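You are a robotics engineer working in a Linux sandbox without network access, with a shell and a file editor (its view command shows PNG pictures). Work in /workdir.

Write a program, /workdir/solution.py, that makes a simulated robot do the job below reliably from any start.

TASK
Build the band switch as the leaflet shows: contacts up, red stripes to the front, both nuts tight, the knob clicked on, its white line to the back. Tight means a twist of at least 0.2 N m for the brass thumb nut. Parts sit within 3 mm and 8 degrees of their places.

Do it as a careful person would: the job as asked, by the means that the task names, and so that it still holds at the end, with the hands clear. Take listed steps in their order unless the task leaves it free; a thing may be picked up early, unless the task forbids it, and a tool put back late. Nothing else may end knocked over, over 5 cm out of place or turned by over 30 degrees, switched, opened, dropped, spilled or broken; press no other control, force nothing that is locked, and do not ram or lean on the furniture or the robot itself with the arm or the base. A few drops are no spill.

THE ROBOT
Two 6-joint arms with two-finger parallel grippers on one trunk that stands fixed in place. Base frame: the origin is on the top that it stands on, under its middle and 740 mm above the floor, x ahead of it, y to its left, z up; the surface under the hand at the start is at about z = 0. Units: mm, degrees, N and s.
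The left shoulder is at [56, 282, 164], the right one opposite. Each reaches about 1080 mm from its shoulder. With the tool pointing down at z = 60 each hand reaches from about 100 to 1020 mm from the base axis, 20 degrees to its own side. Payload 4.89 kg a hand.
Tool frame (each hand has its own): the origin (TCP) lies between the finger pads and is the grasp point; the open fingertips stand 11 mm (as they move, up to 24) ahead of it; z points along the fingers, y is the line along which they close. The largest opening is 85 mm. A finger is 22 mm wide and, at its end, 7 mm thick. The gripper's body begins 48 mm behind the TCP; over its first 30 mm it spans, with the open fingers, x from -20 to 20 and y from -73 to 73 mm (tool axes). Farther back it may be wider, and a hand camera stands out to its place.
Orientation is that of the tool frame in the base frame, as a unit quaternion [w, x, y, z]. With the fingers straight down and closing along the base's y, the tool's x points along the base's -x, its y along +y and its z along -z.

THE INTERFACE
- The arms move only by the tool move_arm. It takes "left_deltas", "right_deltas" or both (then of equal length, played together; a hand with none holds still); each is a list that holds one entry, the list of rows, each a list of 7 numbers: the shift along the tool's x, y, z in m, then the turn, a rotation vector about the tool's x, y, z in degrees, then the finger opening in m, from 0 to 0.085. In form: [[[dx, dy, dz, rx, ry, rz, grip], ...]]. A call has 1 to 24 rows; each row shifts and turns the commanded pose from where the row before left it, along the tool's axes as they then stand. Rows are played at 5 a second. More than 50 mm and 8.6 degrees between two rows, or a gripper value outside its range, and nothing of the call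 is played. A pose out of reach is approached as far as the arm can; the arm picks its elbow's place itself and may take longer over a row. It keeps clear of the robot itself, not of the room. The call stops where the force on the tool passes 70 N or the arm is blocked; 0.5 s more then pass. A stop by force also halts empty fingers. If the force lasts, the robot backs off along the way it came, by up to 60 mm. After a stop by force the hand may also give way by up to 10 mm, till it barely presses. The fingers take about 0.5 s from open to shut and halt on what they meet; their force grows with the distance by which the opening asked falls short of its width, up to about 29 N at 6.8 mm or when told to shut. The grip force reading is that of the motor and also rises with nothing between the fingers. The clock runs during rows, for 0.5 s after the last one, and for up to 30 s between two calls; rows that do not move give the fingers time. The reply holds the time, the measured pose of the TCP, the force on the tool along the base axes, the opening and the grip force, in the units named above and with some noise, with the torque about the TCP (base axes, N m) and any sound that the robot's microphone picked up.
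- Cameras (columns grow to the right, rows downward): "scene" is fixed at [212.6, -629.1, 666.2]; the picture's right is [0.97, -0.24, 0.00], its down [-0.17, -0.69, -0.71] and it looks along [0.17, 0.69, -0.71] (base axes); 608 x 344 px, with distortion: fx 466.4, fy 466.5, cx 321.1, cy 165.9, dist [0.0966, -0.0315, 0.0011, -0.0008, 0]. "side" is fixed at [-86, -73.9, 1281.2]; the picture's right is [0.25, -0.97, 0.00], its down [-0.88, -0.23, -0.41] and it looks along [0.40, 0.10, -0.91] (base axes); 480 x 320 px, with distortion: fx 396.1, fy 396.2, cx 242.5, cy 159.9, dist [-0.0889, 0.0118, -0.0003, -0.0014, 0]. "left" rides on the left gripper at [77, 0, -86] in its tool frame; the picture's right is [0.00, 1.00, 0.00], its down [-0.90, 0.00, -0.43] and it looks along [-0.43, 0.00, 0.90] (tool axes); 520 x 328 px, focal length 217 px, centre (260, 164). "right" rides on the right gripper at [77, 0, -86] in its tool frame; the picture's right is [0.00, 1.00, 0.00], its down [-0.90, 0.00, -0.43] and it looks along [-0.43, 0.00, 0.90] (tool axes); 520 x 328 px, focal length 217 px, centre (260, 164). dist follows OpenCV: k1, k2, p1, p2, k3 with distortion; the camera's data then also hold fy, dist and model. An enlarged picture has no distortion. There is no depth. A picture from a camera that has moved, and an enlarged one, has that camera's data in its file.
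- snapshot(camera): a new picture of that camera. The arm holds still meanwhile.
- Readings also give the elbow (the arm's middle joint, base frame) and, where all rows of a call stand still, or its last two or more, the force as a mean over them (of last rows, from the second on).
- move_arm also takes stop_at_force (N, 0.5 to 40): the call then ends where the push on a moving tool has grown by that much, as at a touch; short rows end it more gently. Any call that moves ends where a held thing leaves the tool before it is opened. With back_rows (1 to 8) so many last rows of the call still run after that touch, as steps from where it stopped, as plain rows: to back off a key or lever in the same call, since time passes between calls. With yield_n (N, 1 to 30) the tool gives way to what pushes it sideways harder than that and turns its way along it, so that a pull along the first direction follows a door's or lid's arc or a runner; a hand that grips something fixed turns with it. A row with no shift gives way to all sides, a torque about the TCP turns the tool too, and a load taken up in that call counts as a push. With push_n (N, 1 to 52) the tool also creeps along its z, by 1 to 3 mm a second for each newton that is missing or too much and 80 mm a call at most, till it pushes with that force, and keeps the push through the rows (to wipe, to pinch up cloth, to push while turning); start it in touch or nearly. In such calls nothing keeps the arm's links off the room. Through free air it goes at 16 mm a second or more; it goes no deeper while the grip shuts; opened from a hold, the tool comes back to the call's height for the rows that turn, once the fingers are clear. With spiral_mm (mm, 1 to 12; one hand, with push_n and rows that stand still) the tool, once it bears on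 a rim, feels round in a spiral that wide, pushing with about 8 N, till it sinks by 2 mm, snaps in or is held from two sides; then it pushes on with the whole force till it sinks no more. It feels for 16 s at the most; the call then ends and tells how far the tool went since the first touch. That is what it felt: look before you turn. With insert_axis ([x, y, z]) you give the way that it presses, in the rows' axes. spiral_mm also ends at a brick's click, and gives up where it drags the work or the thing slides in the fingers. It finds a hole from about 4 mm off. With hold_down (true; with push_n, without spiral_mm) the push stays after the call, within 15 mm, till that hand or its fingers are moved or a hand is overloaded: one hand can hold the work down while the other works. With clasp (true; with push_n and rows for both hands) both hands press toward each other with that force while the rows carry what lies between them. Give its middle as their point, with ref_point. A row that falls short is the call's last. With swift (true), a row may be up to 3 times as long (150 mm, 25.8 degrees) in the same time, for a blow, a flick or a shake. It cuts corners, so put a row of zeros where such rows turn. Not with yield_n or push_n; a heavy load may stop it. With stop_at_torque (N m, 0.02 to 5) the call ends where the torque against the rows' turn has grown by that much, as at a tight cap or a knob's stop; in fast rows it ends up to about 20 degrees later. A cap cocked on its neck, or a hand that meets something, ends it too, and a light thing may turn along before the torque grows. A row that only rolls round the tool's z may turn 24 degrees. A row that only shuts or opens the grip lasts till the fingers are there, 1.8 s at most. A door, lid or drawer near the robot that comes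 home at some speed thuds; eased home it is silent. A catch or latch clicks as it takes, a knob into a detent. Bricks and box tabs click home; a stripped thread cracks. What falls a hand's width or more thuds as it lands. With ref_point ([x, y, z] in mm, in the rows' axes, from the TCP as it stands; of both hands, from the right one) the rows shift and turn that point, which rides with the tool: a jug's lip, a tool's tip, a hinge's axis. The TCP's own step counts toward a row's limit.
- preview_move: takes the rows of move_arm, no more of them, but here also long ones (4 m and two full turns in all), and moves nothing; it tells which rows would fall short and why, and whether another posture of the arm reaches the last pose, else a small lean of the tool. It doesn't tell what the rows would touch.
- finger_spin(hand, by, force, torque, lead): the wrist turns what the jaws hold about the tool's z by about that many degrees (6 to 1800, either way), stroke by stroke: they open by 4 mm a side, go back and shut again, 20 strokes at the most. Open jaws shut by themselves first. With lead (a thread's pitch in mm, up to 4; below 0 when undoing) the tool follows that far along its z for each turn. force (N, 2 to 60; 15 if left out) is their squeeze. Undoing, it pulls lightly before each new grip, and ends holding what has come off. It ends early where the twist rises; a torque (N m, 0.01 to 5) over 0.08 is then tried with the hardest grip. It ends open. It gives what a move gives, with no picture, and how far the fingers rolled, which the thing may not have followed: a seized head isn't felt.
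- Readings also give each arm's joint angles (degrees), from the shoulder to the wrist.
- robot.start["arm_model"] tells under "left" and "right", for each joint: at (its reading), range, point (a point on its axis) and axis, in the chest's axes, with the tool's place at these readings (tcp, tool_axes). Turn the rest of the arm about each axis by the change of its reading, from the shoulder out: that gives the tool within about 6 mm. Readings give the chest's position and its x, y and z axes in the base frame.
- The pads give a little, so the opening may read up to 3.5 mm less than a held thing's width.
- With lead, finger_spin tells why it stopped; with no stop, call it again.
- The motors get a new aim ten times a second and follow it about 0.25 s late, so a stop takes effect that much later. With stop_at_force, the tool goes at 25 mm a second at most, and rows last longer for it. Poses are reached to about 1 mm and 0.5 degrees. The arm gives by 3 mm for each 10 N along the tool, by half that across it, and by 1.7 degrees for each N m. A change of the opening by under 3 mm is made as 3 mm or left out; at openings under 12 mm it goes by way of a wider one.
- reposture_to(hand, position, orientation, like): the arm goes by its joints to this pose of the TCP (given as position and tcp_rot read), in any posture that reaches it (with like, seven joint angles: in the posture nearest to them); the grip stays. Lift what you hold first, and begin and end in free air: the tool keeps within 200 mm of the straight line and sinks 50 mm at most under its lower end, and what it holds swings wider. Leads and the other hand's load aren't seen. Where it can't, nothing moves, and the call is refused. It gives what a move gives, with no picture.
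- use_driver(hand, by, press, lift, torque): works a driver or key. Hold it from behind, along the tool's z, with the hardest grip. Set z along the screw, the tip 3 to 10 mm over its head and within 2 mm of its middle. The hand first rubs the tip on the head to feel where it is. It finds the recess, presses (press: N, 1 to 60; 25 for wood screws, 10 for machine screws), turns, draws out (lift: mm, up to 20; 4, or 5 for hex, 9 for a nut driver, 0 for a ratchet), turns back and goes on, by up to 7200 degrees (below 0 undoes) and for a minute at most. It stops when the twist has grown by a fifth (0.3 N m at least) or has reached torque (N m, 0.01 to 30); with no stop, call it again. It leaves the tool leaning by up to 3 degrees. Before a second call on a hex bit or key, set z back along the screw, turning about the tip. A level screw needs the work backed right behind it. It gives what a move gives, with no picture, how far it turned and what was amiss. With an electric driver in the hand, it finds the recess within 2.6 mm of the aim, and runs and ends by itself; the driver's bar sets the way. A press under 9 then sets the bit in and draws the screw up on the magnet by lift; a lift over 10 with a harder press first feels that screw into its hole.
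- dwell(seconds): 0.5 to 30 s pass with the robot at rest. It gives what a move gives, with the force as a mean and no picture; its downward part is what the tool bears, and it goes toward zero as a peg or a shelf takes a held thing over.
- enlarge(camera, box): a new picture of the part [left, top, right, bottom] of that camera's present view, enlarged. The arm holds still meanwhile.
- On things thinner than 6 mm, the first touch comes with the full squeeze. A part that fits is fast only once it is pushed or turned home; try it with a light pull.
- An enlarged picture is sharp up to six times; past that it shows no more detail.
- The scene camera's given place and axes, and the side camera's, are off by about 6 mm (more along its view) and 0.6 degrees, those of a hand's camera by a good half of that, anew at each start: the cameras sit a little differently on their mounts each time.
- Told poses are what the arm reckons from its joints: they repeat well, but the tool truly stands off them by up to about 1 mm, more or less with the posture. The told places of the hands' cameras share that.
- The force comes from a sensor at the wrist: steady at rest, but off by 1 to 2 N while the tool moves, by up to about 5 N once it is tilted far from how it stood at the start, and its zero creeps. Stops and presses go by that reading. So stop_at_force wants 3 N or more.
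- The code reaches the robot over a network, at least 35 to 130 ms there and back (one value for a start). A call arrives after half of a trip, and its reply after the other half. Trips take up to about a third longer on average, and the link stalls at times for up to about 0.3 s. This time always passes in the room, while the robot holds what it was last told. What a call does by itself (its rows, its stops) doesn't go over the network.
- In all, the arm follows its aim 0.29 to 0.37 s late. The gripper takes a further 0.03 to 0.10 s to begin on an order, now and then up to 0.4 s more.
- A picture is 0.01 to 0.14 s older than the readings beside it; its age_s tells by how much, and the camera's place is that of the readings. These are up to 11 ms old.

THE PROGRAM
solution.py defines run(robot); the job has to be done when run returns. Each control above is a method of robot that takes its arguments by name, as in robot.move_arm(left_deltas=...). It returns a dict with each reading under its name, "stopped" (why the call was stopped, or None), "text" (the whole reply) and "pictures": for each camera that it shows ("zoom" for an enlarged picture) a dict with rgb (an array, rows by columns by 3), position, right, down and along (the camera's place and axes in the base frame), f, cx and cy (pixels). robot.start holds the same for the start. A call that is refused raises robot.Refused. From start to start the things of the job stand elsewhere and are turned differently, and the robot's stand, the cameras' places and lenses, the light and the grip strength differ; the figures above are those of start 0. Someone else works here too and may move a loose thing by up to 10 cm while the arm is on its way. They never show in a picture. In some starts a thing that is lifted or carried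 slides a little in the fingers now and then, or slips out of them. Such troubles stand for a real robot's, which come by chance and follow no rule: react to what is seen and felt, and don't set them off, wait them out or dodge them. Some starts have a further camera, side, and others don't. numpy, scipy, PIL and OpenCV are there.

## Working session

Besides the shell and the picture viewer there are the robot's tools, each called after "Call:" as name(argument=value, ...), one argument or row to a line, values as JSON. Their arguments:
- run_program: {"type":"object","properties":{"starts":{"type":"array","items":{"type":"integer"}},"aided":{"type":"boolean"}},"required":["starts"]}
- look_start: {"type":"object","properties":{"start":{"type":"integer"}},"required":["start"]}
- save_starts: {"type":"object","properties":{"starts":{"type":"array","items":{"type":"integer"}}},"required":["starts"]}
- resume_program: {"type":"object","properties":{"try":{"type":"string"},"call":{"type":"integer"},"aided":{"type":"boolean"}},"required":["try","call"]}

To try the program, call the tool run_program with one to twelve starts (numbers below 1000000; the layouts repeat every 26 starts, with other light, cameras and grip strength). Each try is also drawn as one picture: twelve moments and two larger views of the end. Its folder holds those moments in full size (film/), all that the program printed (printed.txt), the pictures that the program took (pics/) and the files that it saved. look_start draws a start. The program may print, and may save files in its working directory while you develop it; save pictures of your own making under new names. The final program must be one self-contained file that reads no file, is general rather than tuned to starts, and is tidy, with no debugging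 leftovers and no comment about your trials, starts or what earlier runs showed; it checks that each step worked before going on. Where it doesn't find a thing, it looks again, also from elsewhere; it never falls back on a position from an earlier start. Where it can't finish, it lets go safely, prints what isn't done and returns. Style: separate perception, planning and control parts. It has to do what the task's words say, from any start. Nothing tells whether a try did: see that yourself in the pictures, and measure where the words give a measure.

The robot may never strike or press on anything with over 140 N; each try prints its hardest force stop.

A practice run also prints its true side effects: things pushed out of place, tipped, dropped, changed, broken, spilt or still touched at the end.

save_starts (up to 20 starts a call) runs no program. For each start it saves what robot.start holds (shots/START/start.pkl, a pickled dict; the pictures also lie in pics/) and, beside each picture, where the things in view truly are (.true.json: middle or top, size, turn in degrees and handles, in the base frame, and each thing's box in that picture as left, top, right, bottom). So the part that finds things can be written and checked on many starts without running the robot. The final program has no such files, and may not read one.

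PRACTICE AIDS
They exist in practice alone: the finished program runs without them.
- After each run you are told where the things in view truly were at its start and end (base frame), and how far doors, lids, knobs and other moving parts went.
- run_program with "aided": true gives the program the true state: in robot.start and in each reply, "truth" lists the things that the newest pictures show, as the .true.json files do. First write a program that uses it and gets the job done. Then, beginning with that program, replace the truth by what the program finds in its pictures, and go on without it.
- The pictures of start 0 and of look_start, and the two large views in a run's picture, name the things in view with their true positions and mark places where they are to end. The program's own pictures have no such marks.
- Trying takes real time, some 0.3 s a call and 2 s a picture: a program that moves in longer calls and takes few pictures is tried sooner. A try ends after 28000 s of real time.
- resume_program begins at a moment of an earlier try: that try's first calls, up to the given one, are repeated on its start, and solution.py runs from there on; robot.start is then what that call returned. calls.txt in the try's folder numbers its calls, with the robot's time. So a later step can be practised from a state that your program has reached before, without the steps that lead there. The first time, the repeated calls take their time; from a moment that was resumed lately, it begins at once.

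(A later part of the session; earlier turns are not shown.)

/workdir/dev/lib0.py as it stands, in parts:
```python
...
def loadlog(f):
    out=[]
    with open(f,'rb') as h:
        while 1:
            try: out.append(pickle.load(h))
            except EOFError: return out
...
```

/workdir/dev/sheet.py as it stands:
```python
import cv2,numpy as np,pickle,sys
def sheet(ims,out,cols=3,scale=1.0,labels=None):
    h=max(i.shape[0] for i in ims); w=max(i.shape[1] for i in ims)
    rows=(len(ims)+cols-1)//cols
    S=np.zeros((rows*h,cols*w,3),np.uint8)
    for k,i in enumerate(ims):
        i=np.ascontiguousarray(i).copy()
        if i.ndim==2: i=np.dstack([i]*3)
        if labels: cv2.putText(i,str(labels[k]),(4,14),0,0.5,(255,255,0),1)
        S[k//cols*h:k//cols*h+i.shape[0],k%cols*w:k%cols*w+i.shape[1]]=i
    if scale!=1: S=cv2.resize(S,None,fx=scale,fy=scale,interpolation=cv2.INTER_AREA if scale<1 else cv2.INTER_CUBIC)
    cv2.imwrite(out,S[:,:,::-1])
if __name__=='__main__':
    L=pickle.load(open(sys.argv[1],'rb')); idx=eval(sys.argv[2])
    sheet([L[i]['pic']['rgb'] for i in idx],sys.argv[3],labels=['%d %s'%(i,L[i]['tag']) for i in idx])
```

```bash
cd /workdir; ls; ls dev runs; cat dev/lib0.py; cat dev/fit0.py
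```

```text
dev
pics
runs
shots
solution.py
start0
tab.py
dev:
e1.py
e2.py
e3.py
e4.py
e5.py
e6.py
e7.py
fit0.py
lib0.py
m1.py
m2.py
mount0.npy
mount1.npy
sheet.py

runs:
002_start1
004_start0
005_start0
006_start0
007_start0
008_start0
009_start0
010_start0
011_start0
012_start10
012_start18
012_start20
012_start3
012_start4
012_start7
import numpy as np, cv2, pickle
from scipy.spatial.transform import Rotation as Rot

def quat_R(q): return Rot.from_quat([q[1],q[2],q[3],q[0]]).as_matrix()
DOWN=np.diag([-1.,1.,-1.])
def Rz(a): return Rot.from_euler('z',a,degrees=True).as_matrix()
def Ry(a): return Rot.from_euler('y',a,degrees=True).as_matrix()
def Rx(a): return Rot.from_euler('x',a,degrees=True).as_matrix()
class Arm:
    def __init__(s,robot,side):
        s.r=robot; s.side=side; s.last=robot.start
        s.p=np.array(robot.start[side+'_position'],float); s.R=quat_R(robot.start[side+'_tcp_rot']); s.g=min(85.,robot.start[side+'_finger_gap'])
    def meas(s): return np.array(s.last[s.side+'_position'],float),quat_R(s.last[s.side+'_tcp_rot'])
    def sync(s,force=False):
        p,R=s.meas()
        if force or s.last['stopped'] or np.linalg.norm(p-s.p)>12 or Rot.from_matrix(R.T@s.R).magnitude()>0.035:
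            s.p,s.R=p,R
    def rows(s,p,R,g,step=45.,ang=8.):
        p=np.array(p,float)
        e0=Rot.from_matrix(s.R@DOWN).as_euler('ZYX',degrees=True); e1=Rot.from_matrix(R@DOWN).as_euler('ZYX',degrees=True)
        n=int(max(1,np.ceil(np.linalg.norm(p-s.p)/step),np.ceil(np.linalg.norm(e1-e0)/ang)))
        out=[];dp=(p-s.p)/n
        for i in range(n):
            Rn=Rot.from_euler('ZYX',e0+(e1-e0)*(i+1)/n,degrees=True).as_matrix()@DOWN
            out.append(list(s.R.T@dp/1000)+list(Rot.from_matrix(s.R.T@Rn).as_rotvec(degrees=True))+[g/1000]); s.R=Rn
        s.p=p;s.R=R;s.g=g
        return out
    def go(s,p=None,R=None,g=None,step=45.,ang=8.,hold=0,**kw):
        if kw.get('swift'): step,ang=70,20
        rows=s.rows(s.p if p is None else p,s.R if R is None else R,s.g if g is None else g,step,ang)
        rows+=[[0]*6+[s.g/1000]]*hold
        for i in range(0,len(rows),24):
            s.last=s.r.move_arm(**{s.side+'_deltas':[rows[i:i+24]]},**kw)
            if s.last['stopped']: break
        s.sync()
        return s.last
CAMP=np.array([77.,0,-86.])
def proj(pic,P):
    d=np.atleast_2d(P)-pic['position']
    z=d@pic['along']
    return np.stack([pic['cx']+pic['f']*(d@pic['right'])/z,pic['cy']+pic['f']*(d@pic['down'])/z],-1)
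CAMR=np.array([[0,-0.9026,-0.4305],[1,0,0],[0,-0.4305,0.9026]])
LOG=[]
def shot(robot,arm,P=None,half=None,tag='',box=None):
    if box is not None:
        r=robot.enlarge(camera=arm.side,box=box); pic=r['pictures']['zoom']
    elif P is None:
        r=robot.snapshot(camera=arm.side); pic=r['pictures'][arm.side]; box=None
    else:
        c=arm.p+arm.R@CAMP; d=(arm.R@CAMR).T@(np.array(P)-c)
        u=260+217.4*d[0]/d[2]; v=164+217.4*d[1]/d[2]; w=max(217.4*half/d[2],43.4); h=w*328/520
        u=np.clip(u,w,520-w); v=np.clip(v,h,328-h)
        box=[int(round(x)) for x in (u-w,v-h,u+w,v+h)]
        r=robot.enlarge(camera=arm.side,box=box); pic=r['pictures']['zoom']
    LOG.append(dict(tag=tag,pic=pic,box=box,side=arm.side,r={k:v for k,v in r.items() if k!='pictures'},last={k:v for k,v in arm.last.items() if k!='pictures'},cmd=(arm.p.copy(),arm.R.copy())))
    pickle.dump(LOG[-1],open('log.pkl','ab'))
    return pic
def loadlog(f):
    out=[]
    with open(f,'rb') as h:
        while 1:
            try: out.append(pickle.load(h))
            except EOFError: return out
def brief(r,side):
    return 't %.1f p %s q %s F %s T %s gap %s gf %s stop %s'%(r['time'],r[side+'_position'],r[side+'_tcp_rot'],r[side+'_contact_force'],r[side+'_ft_torque'],r[side+'_finger_gap'],r[side+'_gripper_force'],r['stopped'])
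def campose(target,dist,yaw,tilt):
    """tool pose, tool leaning by tilt about its y; target on the optical line v=110"""
    R=Rz(yaw)@Ry(tilt)@DOWN
    ray=R@CAMR@np.array([0,(120-164)/217.4,1]); ray/=np.linalg.norm(ray)
    return np.array(target)-ray*dist-R@CAMP,R
import sys; sys.path.insert(0,'dev')
from sheet import *
from lib0 import *
from scipy.optimize import least_squares
class View:
    def __init__(s,l,usetcp=True):
        pic=l['pic']; s.rgb=pic['rgb']; s.f,s.cx,s.cy=pic['f'],pic['cx'],pic['cy']
        A=np.stack([pic['right'],pic['down'],pic['along']],1); s.A0=Rot.from_matrix(A).as_matrix()
        s.R=s.A0@CAMR.T
        s.tcp=np.array(l['last'][l['side']+'_position']) if usetcp else pic['position']-s.R@CAMP
        s.img=cv2.GaussianBlur(np.sqrt(s.rgb.astype(np.float32)+4),(0,0),0.7)
        s.set(np.zeros(6))
    def set(s,m):
        s.pos=s.tcp+s.R@(CAMP+m[:3]); s.A=s.A0@Rot.from_rotvec(m[3:6],degrees=True).as_matrix()
    def proj(s,P):
        d=(P-s.pos)@s.A
        return d[...,:2]/d[...,2:]*s.f+[s.cx,s.cy]
    def plane(s,uv,z):
        uv=np.atleast_2d(uv); r=np.c_[(uv-[s.cx,s.cy])/s.f,np.ones(len(uv))]@s.A.T
        return s.pos+r*((z-s.pos[2])/r[:,2:])
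    def ortho(s,c,hx,hy,res,yaw=0):
        X,Y=np.meshgrid(np.arange(-hx,hx+1e-6,res),np.arange(hy,-hy-1e-6,-res))
        P=np.stack([X,Y,0*X],-1)@Rz(yaw).T+c
        uv=(s.proj(P)-0.5).astype(np.float32)
        return cv2.remap(s.rgb,uv[...,0],uv[...,1],cv2.INTER_CUBIC)
def measure(v,P,T,reach):
    uv=v.proj(P); t=v.proj(P+0.05*T)-uv; t/=np.linalg.norm(t,axis=1,keepdims=True); n=np.c_[t[:,1],-t[:,0]]
    s=np.arange(-reach-1,reach+1.01,0.5)
    pr=0
    for k in(-1,0,1):
        q=(uv[:,None]+k*t[:,None]+s[None,:,None]*n[:,None]-0.5).astype(np.float32)
        pr=pr+cv2.remap(v.img,q[...,0],q[...,1],cv2.INTER_LINEAR,borderMode=cv2.BORDER_REPLICATE)/3
    g=np.linalg.norm(pr[:,2:]-pr[:,:-2],axis=2); s=s[1:-1]
    i=np.argmax(g[:,1:-1]*np.exp(-0.5*(s[1:-1]/reach)**2),1)+1; k=np.arange(len(P))
    a,b,c=g[k,i-1],g[k,i],g[k,i+1]
    off=s[i]+0.5*np.clip(0.5*(a-c)/np.minimum(a-2*b+c,-1e-6),-1,1)
    h,w=v.img.shape[:2]
    ok=(b>=a)&(b>=c)&(b>0.25)&(uv[:,0]>3)&(uv[:,0]<w-3)&(uv[:,1]>3)&(uv[:,1]<h-3)
    return uv+off[:,None]*n,n,ok
def rect(cx,cy,hx,hy,z,n=12):
    C=np.array([[-hx,-hy],[hx,-hy],[hx,hy],[-hx,hy]]); P=[];T=[]
    for i in range(4):
        a,b=C[i],C[(i+1)%4]
        for t in np.linspace(0.1,0.9,n): P.append([*(a+(b-a)*t+[cx,cy]),z]); T.append([*((b-a)/np.linalg.norm(b-a)),0])
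    return np.array(P),np.array(T)
def circ(cx,cy,r,z,n=16):
    a=np.arange(n)*2*np.pi/n
    return np.c_[cx+r*np.cos(a),cy+r*np.sin(a),z+0*a],np.c_[-np.sin(a),np.cos(a),0*a]
def cat(*s): return np.vstack([a for a,b in s]),np.vstack([b for a,b in s])
def draw(v,P,ok=None,sc=1):
    im=cv2.resize(v.rgb,None,fx=sc,fy=sc) if sc!=1 else v.rgb.copy()
    for k,u in enumerate(v.proj(P)):
        if np.abs(u).max()<5000: cv2.circle(im,(int(u[0]*sc*16-8),int(u[1]*sc*16-8)),12,(0,255,255) if ok is None or ok[k] else (255,0,255),-1,cv2.LINE_AA,4)
    return im
```

```bash
cd /workdir; cat dev/m2.py; cat dev/e7.py; cat dev/sheet.py
```

```text
from fit0 import *
L=pickle.load(open('runs/006_start0/log.pkl','rb'))
for usetcp in (True,):
    V=[View(l,usetcp) for l in L[:8]]
    names=['x','y','yaw','zp','phx','phy','zh','hhx','hhy','sx','shx','shy','zs','rod','zr','rr','zt','rt']
    x0=np.array([0]*6+[300,50,0,14,29,52,12,45,70,-23.2,5.2,18,14.2,40,90.5,1.5,103,1.8],float)
    def model(x,tips):
        d=dict(zip(names,x[6:]))
        S=[rect(0,0,d['phx'],d['phy'],d['zp']),rect(0,0,d['hhx'],d['hhy'],d['zh']),rect(d['sx'],0,d['shx'],d['shy'],d['zs'],8)]
        if tips: S+=[circ(0,d['rod'],d['rr'],d['zr']),circ(0,-d['rod'],d['rr'],d['zr']),circ(0,0,d['rt'],d['zt'])]
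        P,T=cat(*S); R=Rz(d['yaw'])
        return P@R.T+[d['x'],d['y'],0],T@R.T
    x=x0.copy()
    for reach,tips in((16,0),(10,0),(6,0),(3,0),(7,1),(4,1),(3,1),(2,1),(2,1)):
        M=[]
        for v in V: v.set(x[:6]); M.append(measure(v,*model(x,tips),reach))
        def res(x):
            P,_=model(x,tips); out=[]
            for v,(q,n,ok) in zip(V,M):
                v.set(x[:6]); out.append(((v.proj(P)-q)*n).sum(1)[ok])
            return np.concatenate(out+[(x-x0)*0.05]+[[(x[6+13]-40)*3]]*200)
        s=least_squares(res,x,loss='cauchy',f_scale=reach/6); x=s.x
        print(reach,np.median(np.abs(s.fun)).round(3),x[:6].round(2))
    print(dict(zip(names,x[6:].round(2).tolist())))
    sheet([draw(v,model(x,1)[0],m[2]) for v,m in zip(V,M)],'pics/a.png')
    np.save('dev/mount%d.npy'%usetcp,x)
    # per view shift
    for v,(q,n,ok) in zip(V,M):
        P,_=model(x,1)
        s=least_squares(lambda d:((v.proj(P+d)-q)*n).sum(1)[ok],np.zeros(3),loss='cauchy',f_scale=0.3); print(s.x.round(2),np.median(np.abs(s.fun)).round(3))
def tipoff(g): return float(np.interp(g,[0,14,28,56,85],[23.9,24.3,23.7,19.6,11]))
def settle(A,p,R=None):
    p=np.array(p,float); A.go(p,R,hold=1)
    e=p-A.meas()[0]
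    if np.abs(e).max()>0.4: A.go(A.p+e,hold=1)
def say(t,A): print(t,brief(A.last,A.side)[:260], A.last.get('heard',''))
def things(r):
    T=r['truth']; return T['things'] if isinstance(T,dict) else T
def run(robot):
    L=Arm(robot,'left');A=Arm(robot,'right')
    T0=things(robot.start)
    def now(): return things(LOG[-1]['r'])
    def near(n,c):
        c=[t for t in now() if t['name']==n] and min([t for t in now() if t['name']==n],key=lambda t:np.linalg.norm(np.array(t['centre'])-c))
        return c or None
    A.go([380,-140,260],Ry(8)@DOWN); L.go([380,260,260],Ry(8)@DOWN,hold=1); A.last=L.last
    shot(robot,A,tag='survey'); fr=[t for t in now() if t['name']=='switch frame']
    shot(robot,A,tag='survey',box=[130,0,390,164]); shot(robot,A,tag='survey',box=[130,110,390,274])
    shot(robot,L,tag='survey'); fr+=[t for t in now() if t['name']=='switch frame']
    F=np.array([*fr[0]['centre'][:2],45.])
    LP=[430,430,280]; RP=[400,-300,270]
    A.go(RP,DOWN)
    for H in (L,A):
        for yaw,tilt,dist in [(0,-18,220),(90,22,230),(0,15,200),(-90,22,230)]:
            p,R=campose(F,dist,yaw,tilt); H.go(p,R,hold=2,swift=True); say('cal',H); shot(robot,H,F,105 if yaw==0 else 125,'cal')
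        if H is L: L.go([330,200,230],swift=True); L.go(LP,Rz(-45)@DOWN,swift=True)
    def do(A,t,w,R,R2,tipz,dest,top,seat,tag):
        c=np.array(t['centre'],float); z0,z1=t['foot_top_z']
        for k in range(3):
            g=np.array([c[0],c[1],z0+tipz])-R[:,2]*tipoff(w)
            A.go([g[0],g[1],170],R,g=w+16,swift=True); settle(A,g+[0,0,35]); shot(robot,A,[c[0],c[1],z1],w*1.4+16,tag+' pre')
            u=near(t['name'],c)
            if u is None or np.linalg.norm(u['centre']-c)>2:
                print('MOVED',t,u); shot(robot,A,tag='moved'); print([(q['name'],q['centre']) for q in now()]); return False
            break
        off=R.T@(np.array([c[0],c[1],z0])-g)
        settle(A,g); A.go(g=0); say(tag+' grip',A)
        def check(what):
            mid=A.meas()[0]+A.meas()[1]@(off+R.T@[0,0,(z1-z0)/2])
            shot(robot,A,mid,w*1.3+10,tag+' '+what); u=near(t['name'],mid)
            print('  ',what,A.last['stopped'],A.last.get('heard',''),A.last[A.side+'_finger_gap'],u and ((u['centre']-mid).round(1),u['tilt'],u['yaw']))
            return u
        A.go(A.p+[0,0,12],step=6)
        if not A.last['stopped']: A.go(A.p+[0,0,115-z0-12])
        check('lift')
        h=np.array([dest[0],dest[1],top+5])-R2@off
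        if not A.last['stopped']: A.go([h[0],h[1],A.p[2]],R2)
        if not A.last['stopped']: settle(A,h)
        u=check('hover')
        if A.last['stopped'] or A.last[A.side+'_finger_gap']<w-4:
            A.go(g=85); A.go(A.p+[0,0,80],hold=3); shot(robot,A,tag='lost'); print('LOST',[(q['name'],q['centre'],q['tilt']) for q in now()]); return False
        A.go(A.p+[0,0,seat-top-5-3],step=5,stop_at_force=10); say('down: bottom z %.1f'%(A.meas()[0]+R2@off)[2],A)
        A.go(g=w+12); A.go(A.p-A.R[:,2]*10); A.go([A.p[0],A.p[1],170],hold=1); shot(robot,A,[dest[0],dest[1],seat+20],90,tag+' after')
        return True
    get=lambda n:[t for t in T0 if t['name']==n]
    rods=[(F[0],F[1]-40),(F[0],F[1]+40)]
    for n,seat in (('short brass spacer',14),('long white spacer',33)):
        S=get(n)
        R=Rz(-90)@Ry(30)@DOWN; do(A,S[0],14,R,R,7,rods[0],90,seat,n[:5])
        R=Rz(90)@DOWN; do(A,S[1],14,R,R,3,rods[1],90,seat,n[:5])
        if seat==14:
            A.go(RP,Rz(0)@DOWN,swift=True); t=get('white wafer')[0]; L.go([340,250,220],Rz(-90)@Ry(25)@DOWN,swift=True)
            do(L,t,56,Rz(t['yaw'])@Ry(30)@DOWN,Rz(-90)@Ry(30)@DOWN,-3,F[:2],103,28,'white'); L.go([340,250,220],swift=True); L.go(LP,Rz(-45)@DOWN,swift=True)
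    for t in get('brass thumb nut')+get('pointer knob'):
        c=np.array(t['centre']); R=Rz(0)@DOWN; A.go([c[0],c[1],170],R,g=50,swift=True); A.go([c[0],c[1],75],hold=1); shot(robot,A,c,50,t['name'][-4:]+' pre')
import cv2,numpy as np,pickle,sys
def sheet(ims,out,cols=3,scale=1.0,labels=None):
    h=max(i.shape[0] for i in ims); w=max(i.shape[1] for i in ims)
    rows=(len(ims)+cols-1)//cols
    S=np.zeros((rows*h,cols*w,3),np.uint8)
    for k,i in enumerate(ims):
        i=np.ascontiguousarray(i).copy()
        if i.ndim==2: i=np.dstack([i]*3)
        if labels: cv2.putText(i,str(labels[k]),(4,14),0,0.5,(255,255,0),1)
        S[k//cols*h:k//cols*h+i.shape[0],k%cols*w:k%cols*w+i.shape[1]]=i
    if scale!=1: S=cv2.resize(S,None,fx=scale,fy=scale,interpolation=cv2.INTER_AREA if scale<1 else cv2.INTER_CUBIC)
    cv2.imwrite(out,S[:,:,::-1])
if __name__=='__main__':
    L=pickle.load(open(sys.argv[1],'rb')); idx=eval(sys.argv[2])
    sheet([L[i]['pic']['rgb'] for i in idx],sys.argv[3],labels=['%d %s'%(i,L[i]['tag']) for i in idx])
```

```bash
cd /workdir; cat > dev/v1.py <<'E'
from fit0 import *
for s in (3,4,7,10,18,20):
    L=loadlog('runs/012_start%d/log.pkl'%s)
    print(s,len(L),[l['tag'] for l in L] if s==3 else '')
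L=loadlog('runs/012_start3/log.pkl')
sheet([l['pic']['rgb'] for l in L[:12]],'pics/a.png',labels=['%d %s'%(i,l['tag']) for i,l in enumerate(L[:12])])
sheet([l['pic']['rgb'] for l in L[12:24]],'pics/b.png',labels=['%d %s'%(i+12,l['tag']) for i,l in enumerate(L[12:24])])
sheet([l['pic']['rgb'] for l in L[24:36]],'pics/c.png',labels=['%d %s'%(i+24,l['tag']) for i,l in enumerate(L[24:36])])
print(L[0]['r']['truth'])
E
PYTHONPATH=$PYTHONPATH:dev python dev/v1.py
```

```text
3 35 ['survey', 'survey', 'survey', 'survey', 'cal', 'cal', 'cal', 'cal', 'cal', 'cal', 'cal', 'cal', 'short pre', 'short lift', 'short hover', 'short after', 'short pre', 'short lift', 'short hover', 'short after', 'white pre', 'white lift', 'white hover', 'white after', 'long  pre', 'long  lift', 'long  hover', 'long  after', 'long  pre', 'long  lift', 'long  hover', 'long  after', ' nut pre', ' nut pre', 'knob pre']
4 35 
7 35 
10 35 
18 35 
20 35 
[{'name': 'white wafer', 'centre': [260.0, 225.0, 21.0], 'size': [100.0, 56.0, 5.0], 'yaw': -109.0, 'tilt': 0, 'foot_top_z': [18.0, 23.0]}, {'name': 'brown wafer', 'centre': [177.0, 254.0, 21.0], 'size': [100.0, 56.0, 5.0], 'yaw': -109.0, 'tilt': 0, 'foot_top_z': [18.0, 23.0]}, {'name': 'blue dial plate', 'centre': [344.0, 196.0, 20.0], 'size': [106.0, 56.0, 3.0], 'yaw': -109.0, 'tilt': 0, 'foot_top_z': [18.0, 21.0]}, {'name': 'long white spacer', 'centre': [437.0, -88.0, 18.0], 'size': [14.0, 14.0, 20.0], 'yaw': -88.0, 'tilt': 0, 'foot_top_z': [8.0, 28.0]}, {'name': 'short brass spacer', 'centre': [438.0, -138.0, 15.0], 'size': [14.0, 14.0, 14.0], 'yaw': -88.0, 'tilt': 0, 'foot_top_z': [8.0, 22.0]}, {'name': 'long white spacer', 'centre': [440.0, -188.0, 18.0], 'size': [14.0, 14.0, 20.0], 'yaw': -88.0, 'tilt': 0, 'foot_top_z': [8.0, 28.0]}, {'name': 'long white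 spacer', 'centre': [382.0, -90.0, 18.0], 'size': [14.0, 14.0, 20.0], 'yaw': -88.0, 'tilt': 0, 'foot_top_z': [8.0, 28.0]}, {'name': 'short brass spacer', 'centre': [383.0, -140.0, 15.0], 'size': [14.0, 14.0, 14.0], 'yaw': -88.0, 'tilt': 0, 'foot_top_z': [8.0, 22.0]}, {'name': 'long white spacer', 'centre': [385.0, -190.0, 18.0], 'size': [14.0, 14.0, 20.0], 'yaw': -88.0, 'tilt': 0, 'foot_top_z': [8.0, 28.0]}, {'name': 'brass thumb nut', 'centre': [205.0, -6.0, 7.0], 'size': [26.0, 26.0, 13.0], 'yaw': -54.0, 'tilt': 0, 'foot_top_z': [0.0, 13.0]}, {'name': 'brass thumb nut', 'centre': [252.0, -154.0, 7.0], 'size': [26.0, 26.0, 13.0], 'yaw': -105.0, 'tilt': 0, 'foot_top_z': [0.0, 13.0]}, {'name': 'pointer knob', 'centre': [319.0, -244.0, 11.0], 'size': [30.0, 30.0, 22.0], 'yaw': -111.0, 'tilt': 0, 'foot_top_z': [0.0, 22.0]}, {'name': 'peg board', 'centre': [411.0, -139.0, 9.0], 'size': [150.0, 104.0, 17.0], 'yaw': -88.0, 'tilt': 0, 'foot_top_z': [0.0, 17.0]}, {'name': 'wafer rest', 'centre': [260.0, 225.0, 9.0], 'size': [90.0, 250.0, 18.0], 'yaw': -109.0, 'tilt': 0, 'foot_top_z': [0.0, 18.0]}, {'name': 'switch frame', 'centre': [300.0, 50.0, 55.0], 'size': [104.0, 58.0, 97.0], 'yaw': -90.0, 'tilt': 0, 'foot_top_z': [6.0, 103.0]}, {'name': 'leaflet', 'centre': [623.0, 3.0, 133.0], 'size': [420.0, 193.0, 265.0], 'yaw': -90.0, 'tilt': 0, 'foot_top_z': [0.0, 265.0]}]
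```

View /workdir/pics/a.png

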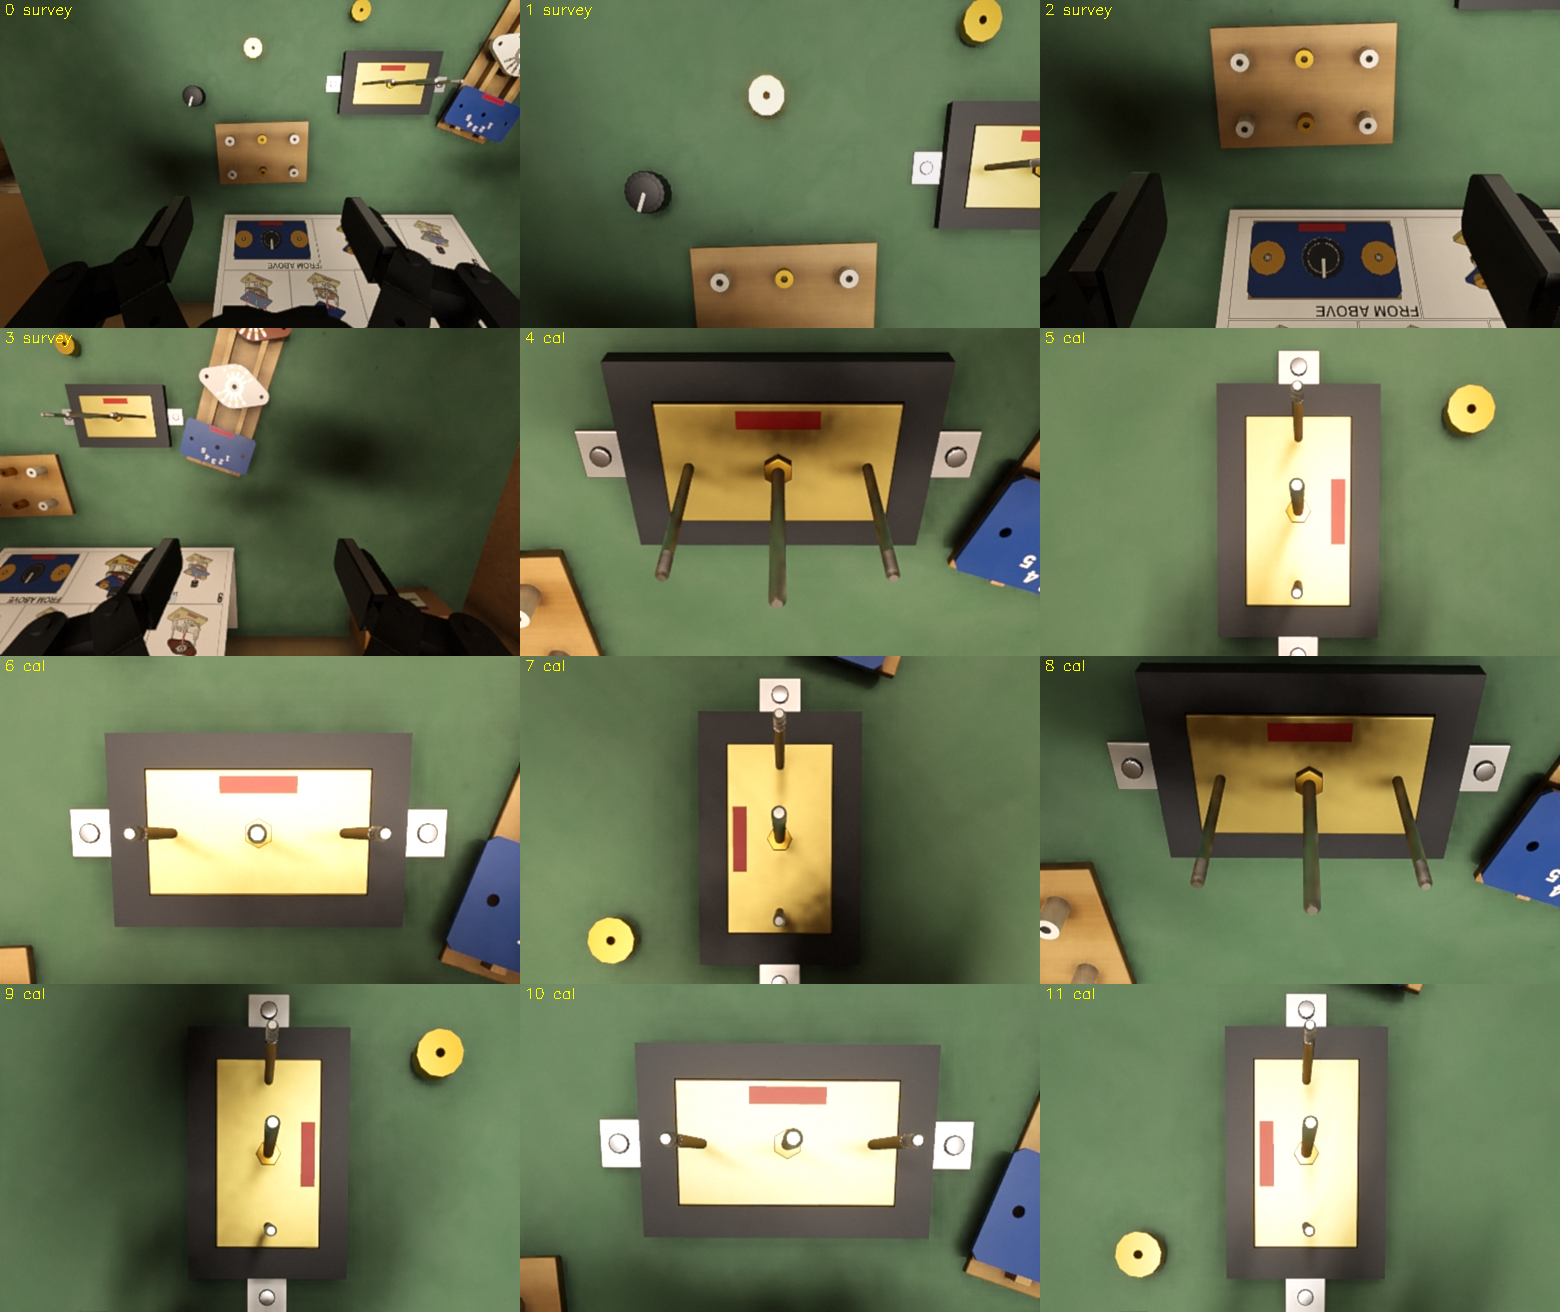

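View /workdir/pics/b.png

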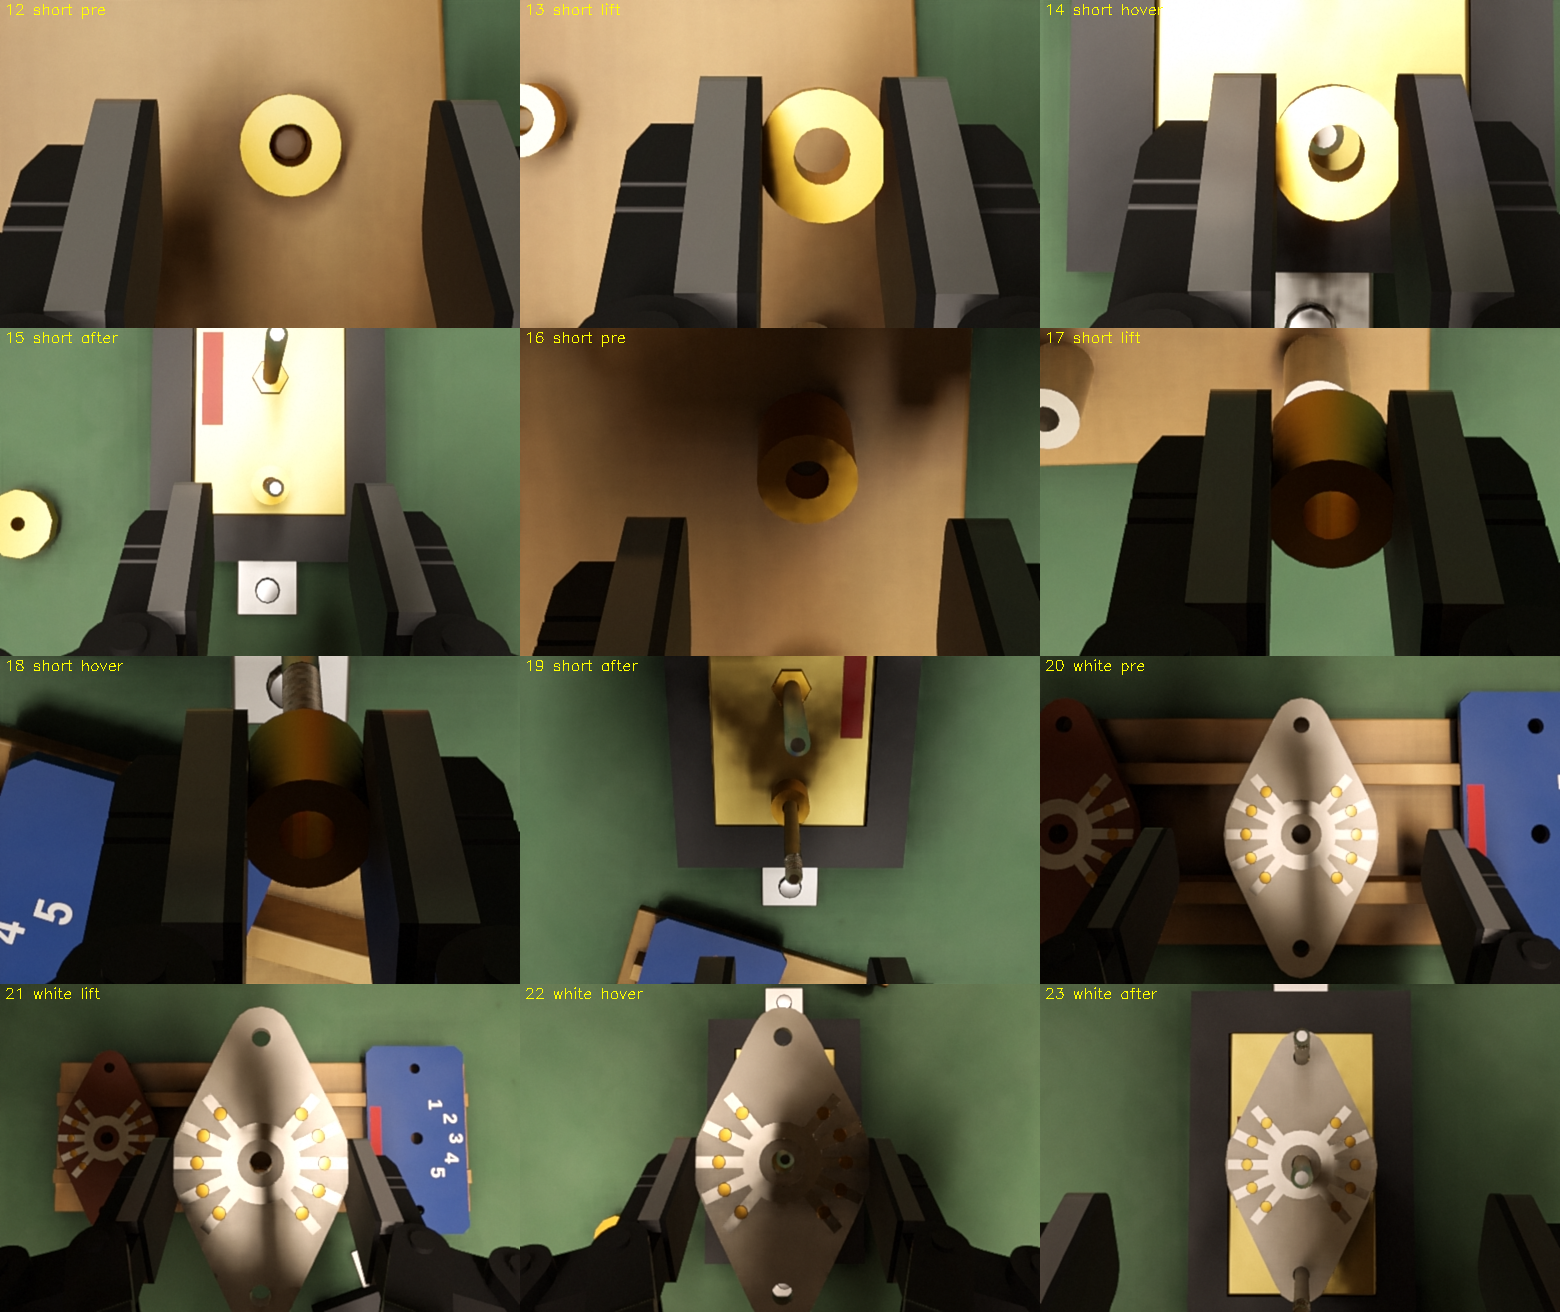

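View /workdir/pics/c.png

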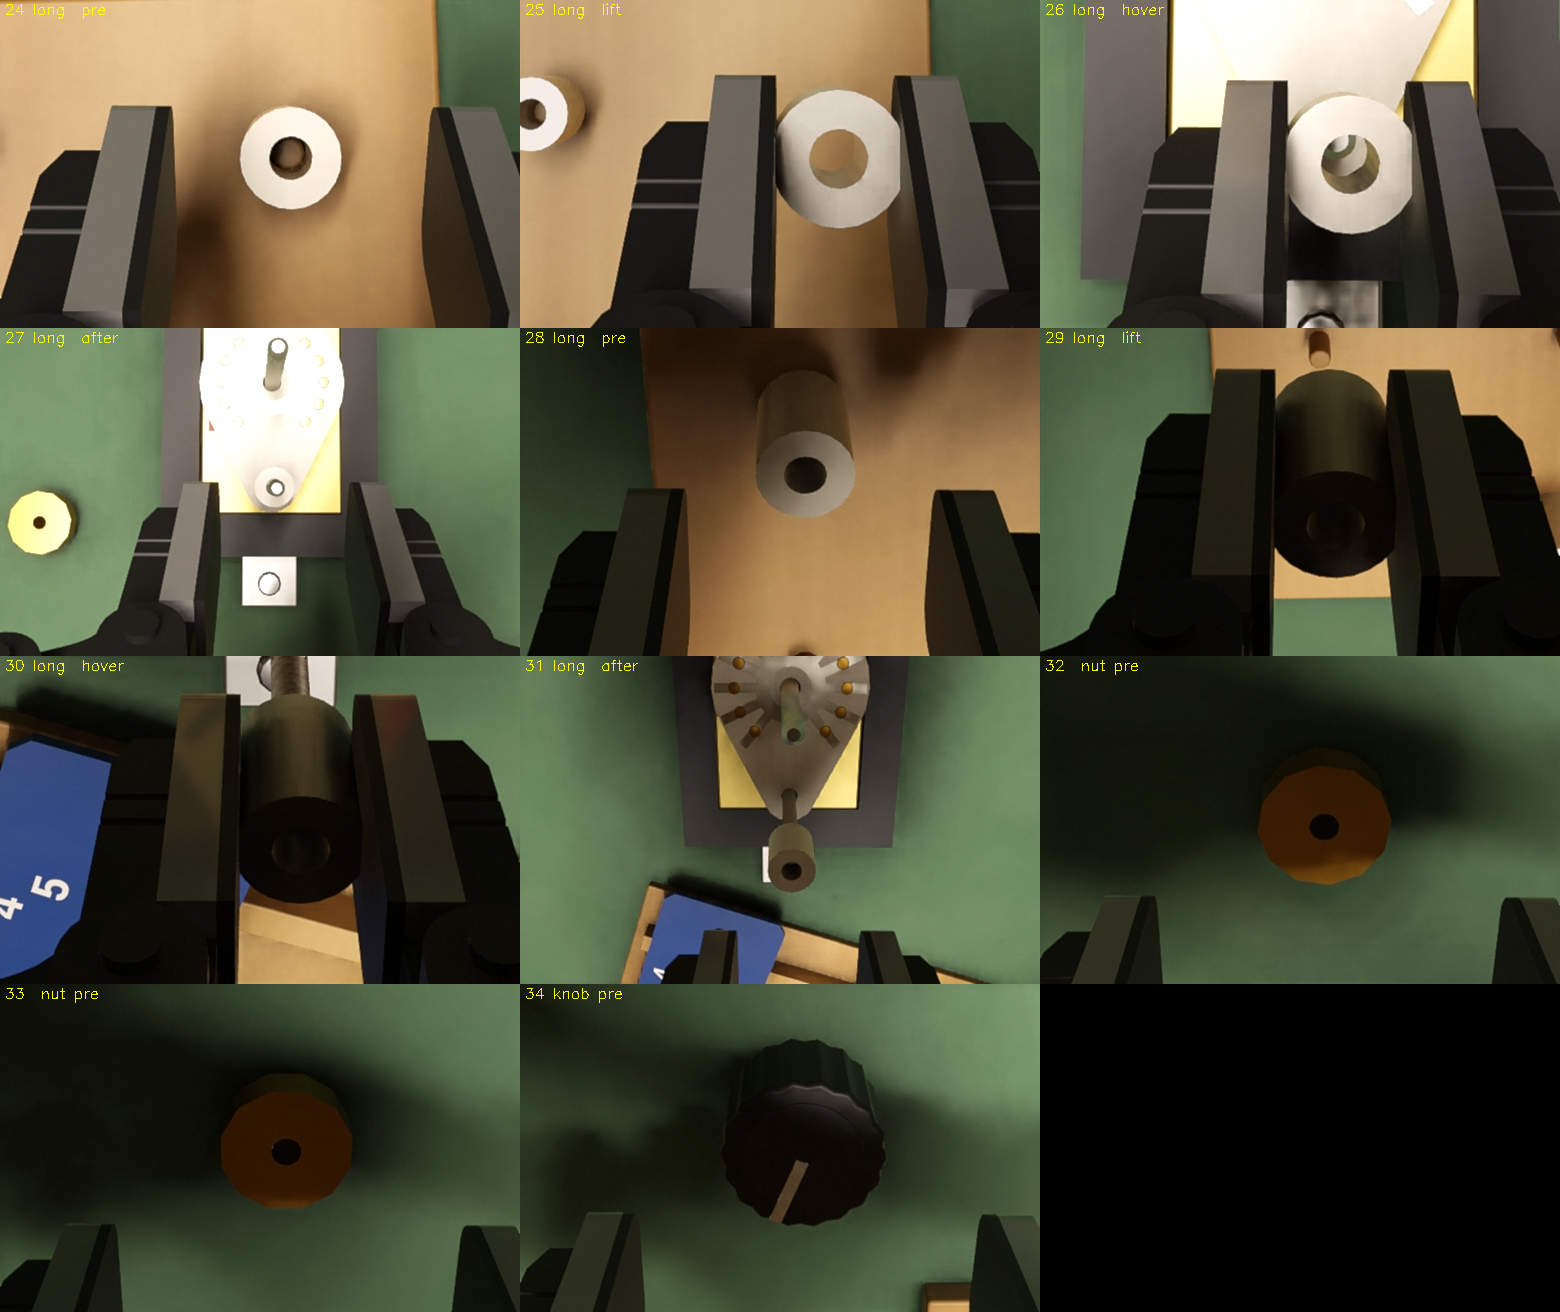

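```bash
cd /workdir; cat > dev/v1.py <<'E'
from fit0 import *
ims=[];ims2=[]
for s in (4,7,10,18,20):
    L=loadlog('runs/012_start%d/log.pkl'%s)
    ims+=[L[i]['pic']['rgb'] for i in (12,14,26,30,20,22)]
    ims2+=[L[i]['pic']['rgb'] for i in (0,3,8,10)]
sheet(ims,'pics/a.png',cols=6,scale=0.62)
sheet(ims2,'pics/b.png',cols=4,scale=0.9)
E
PYTHONPATH=$PYTHONPATH:dev python dev/v1.py
```

```text
(no output)
```

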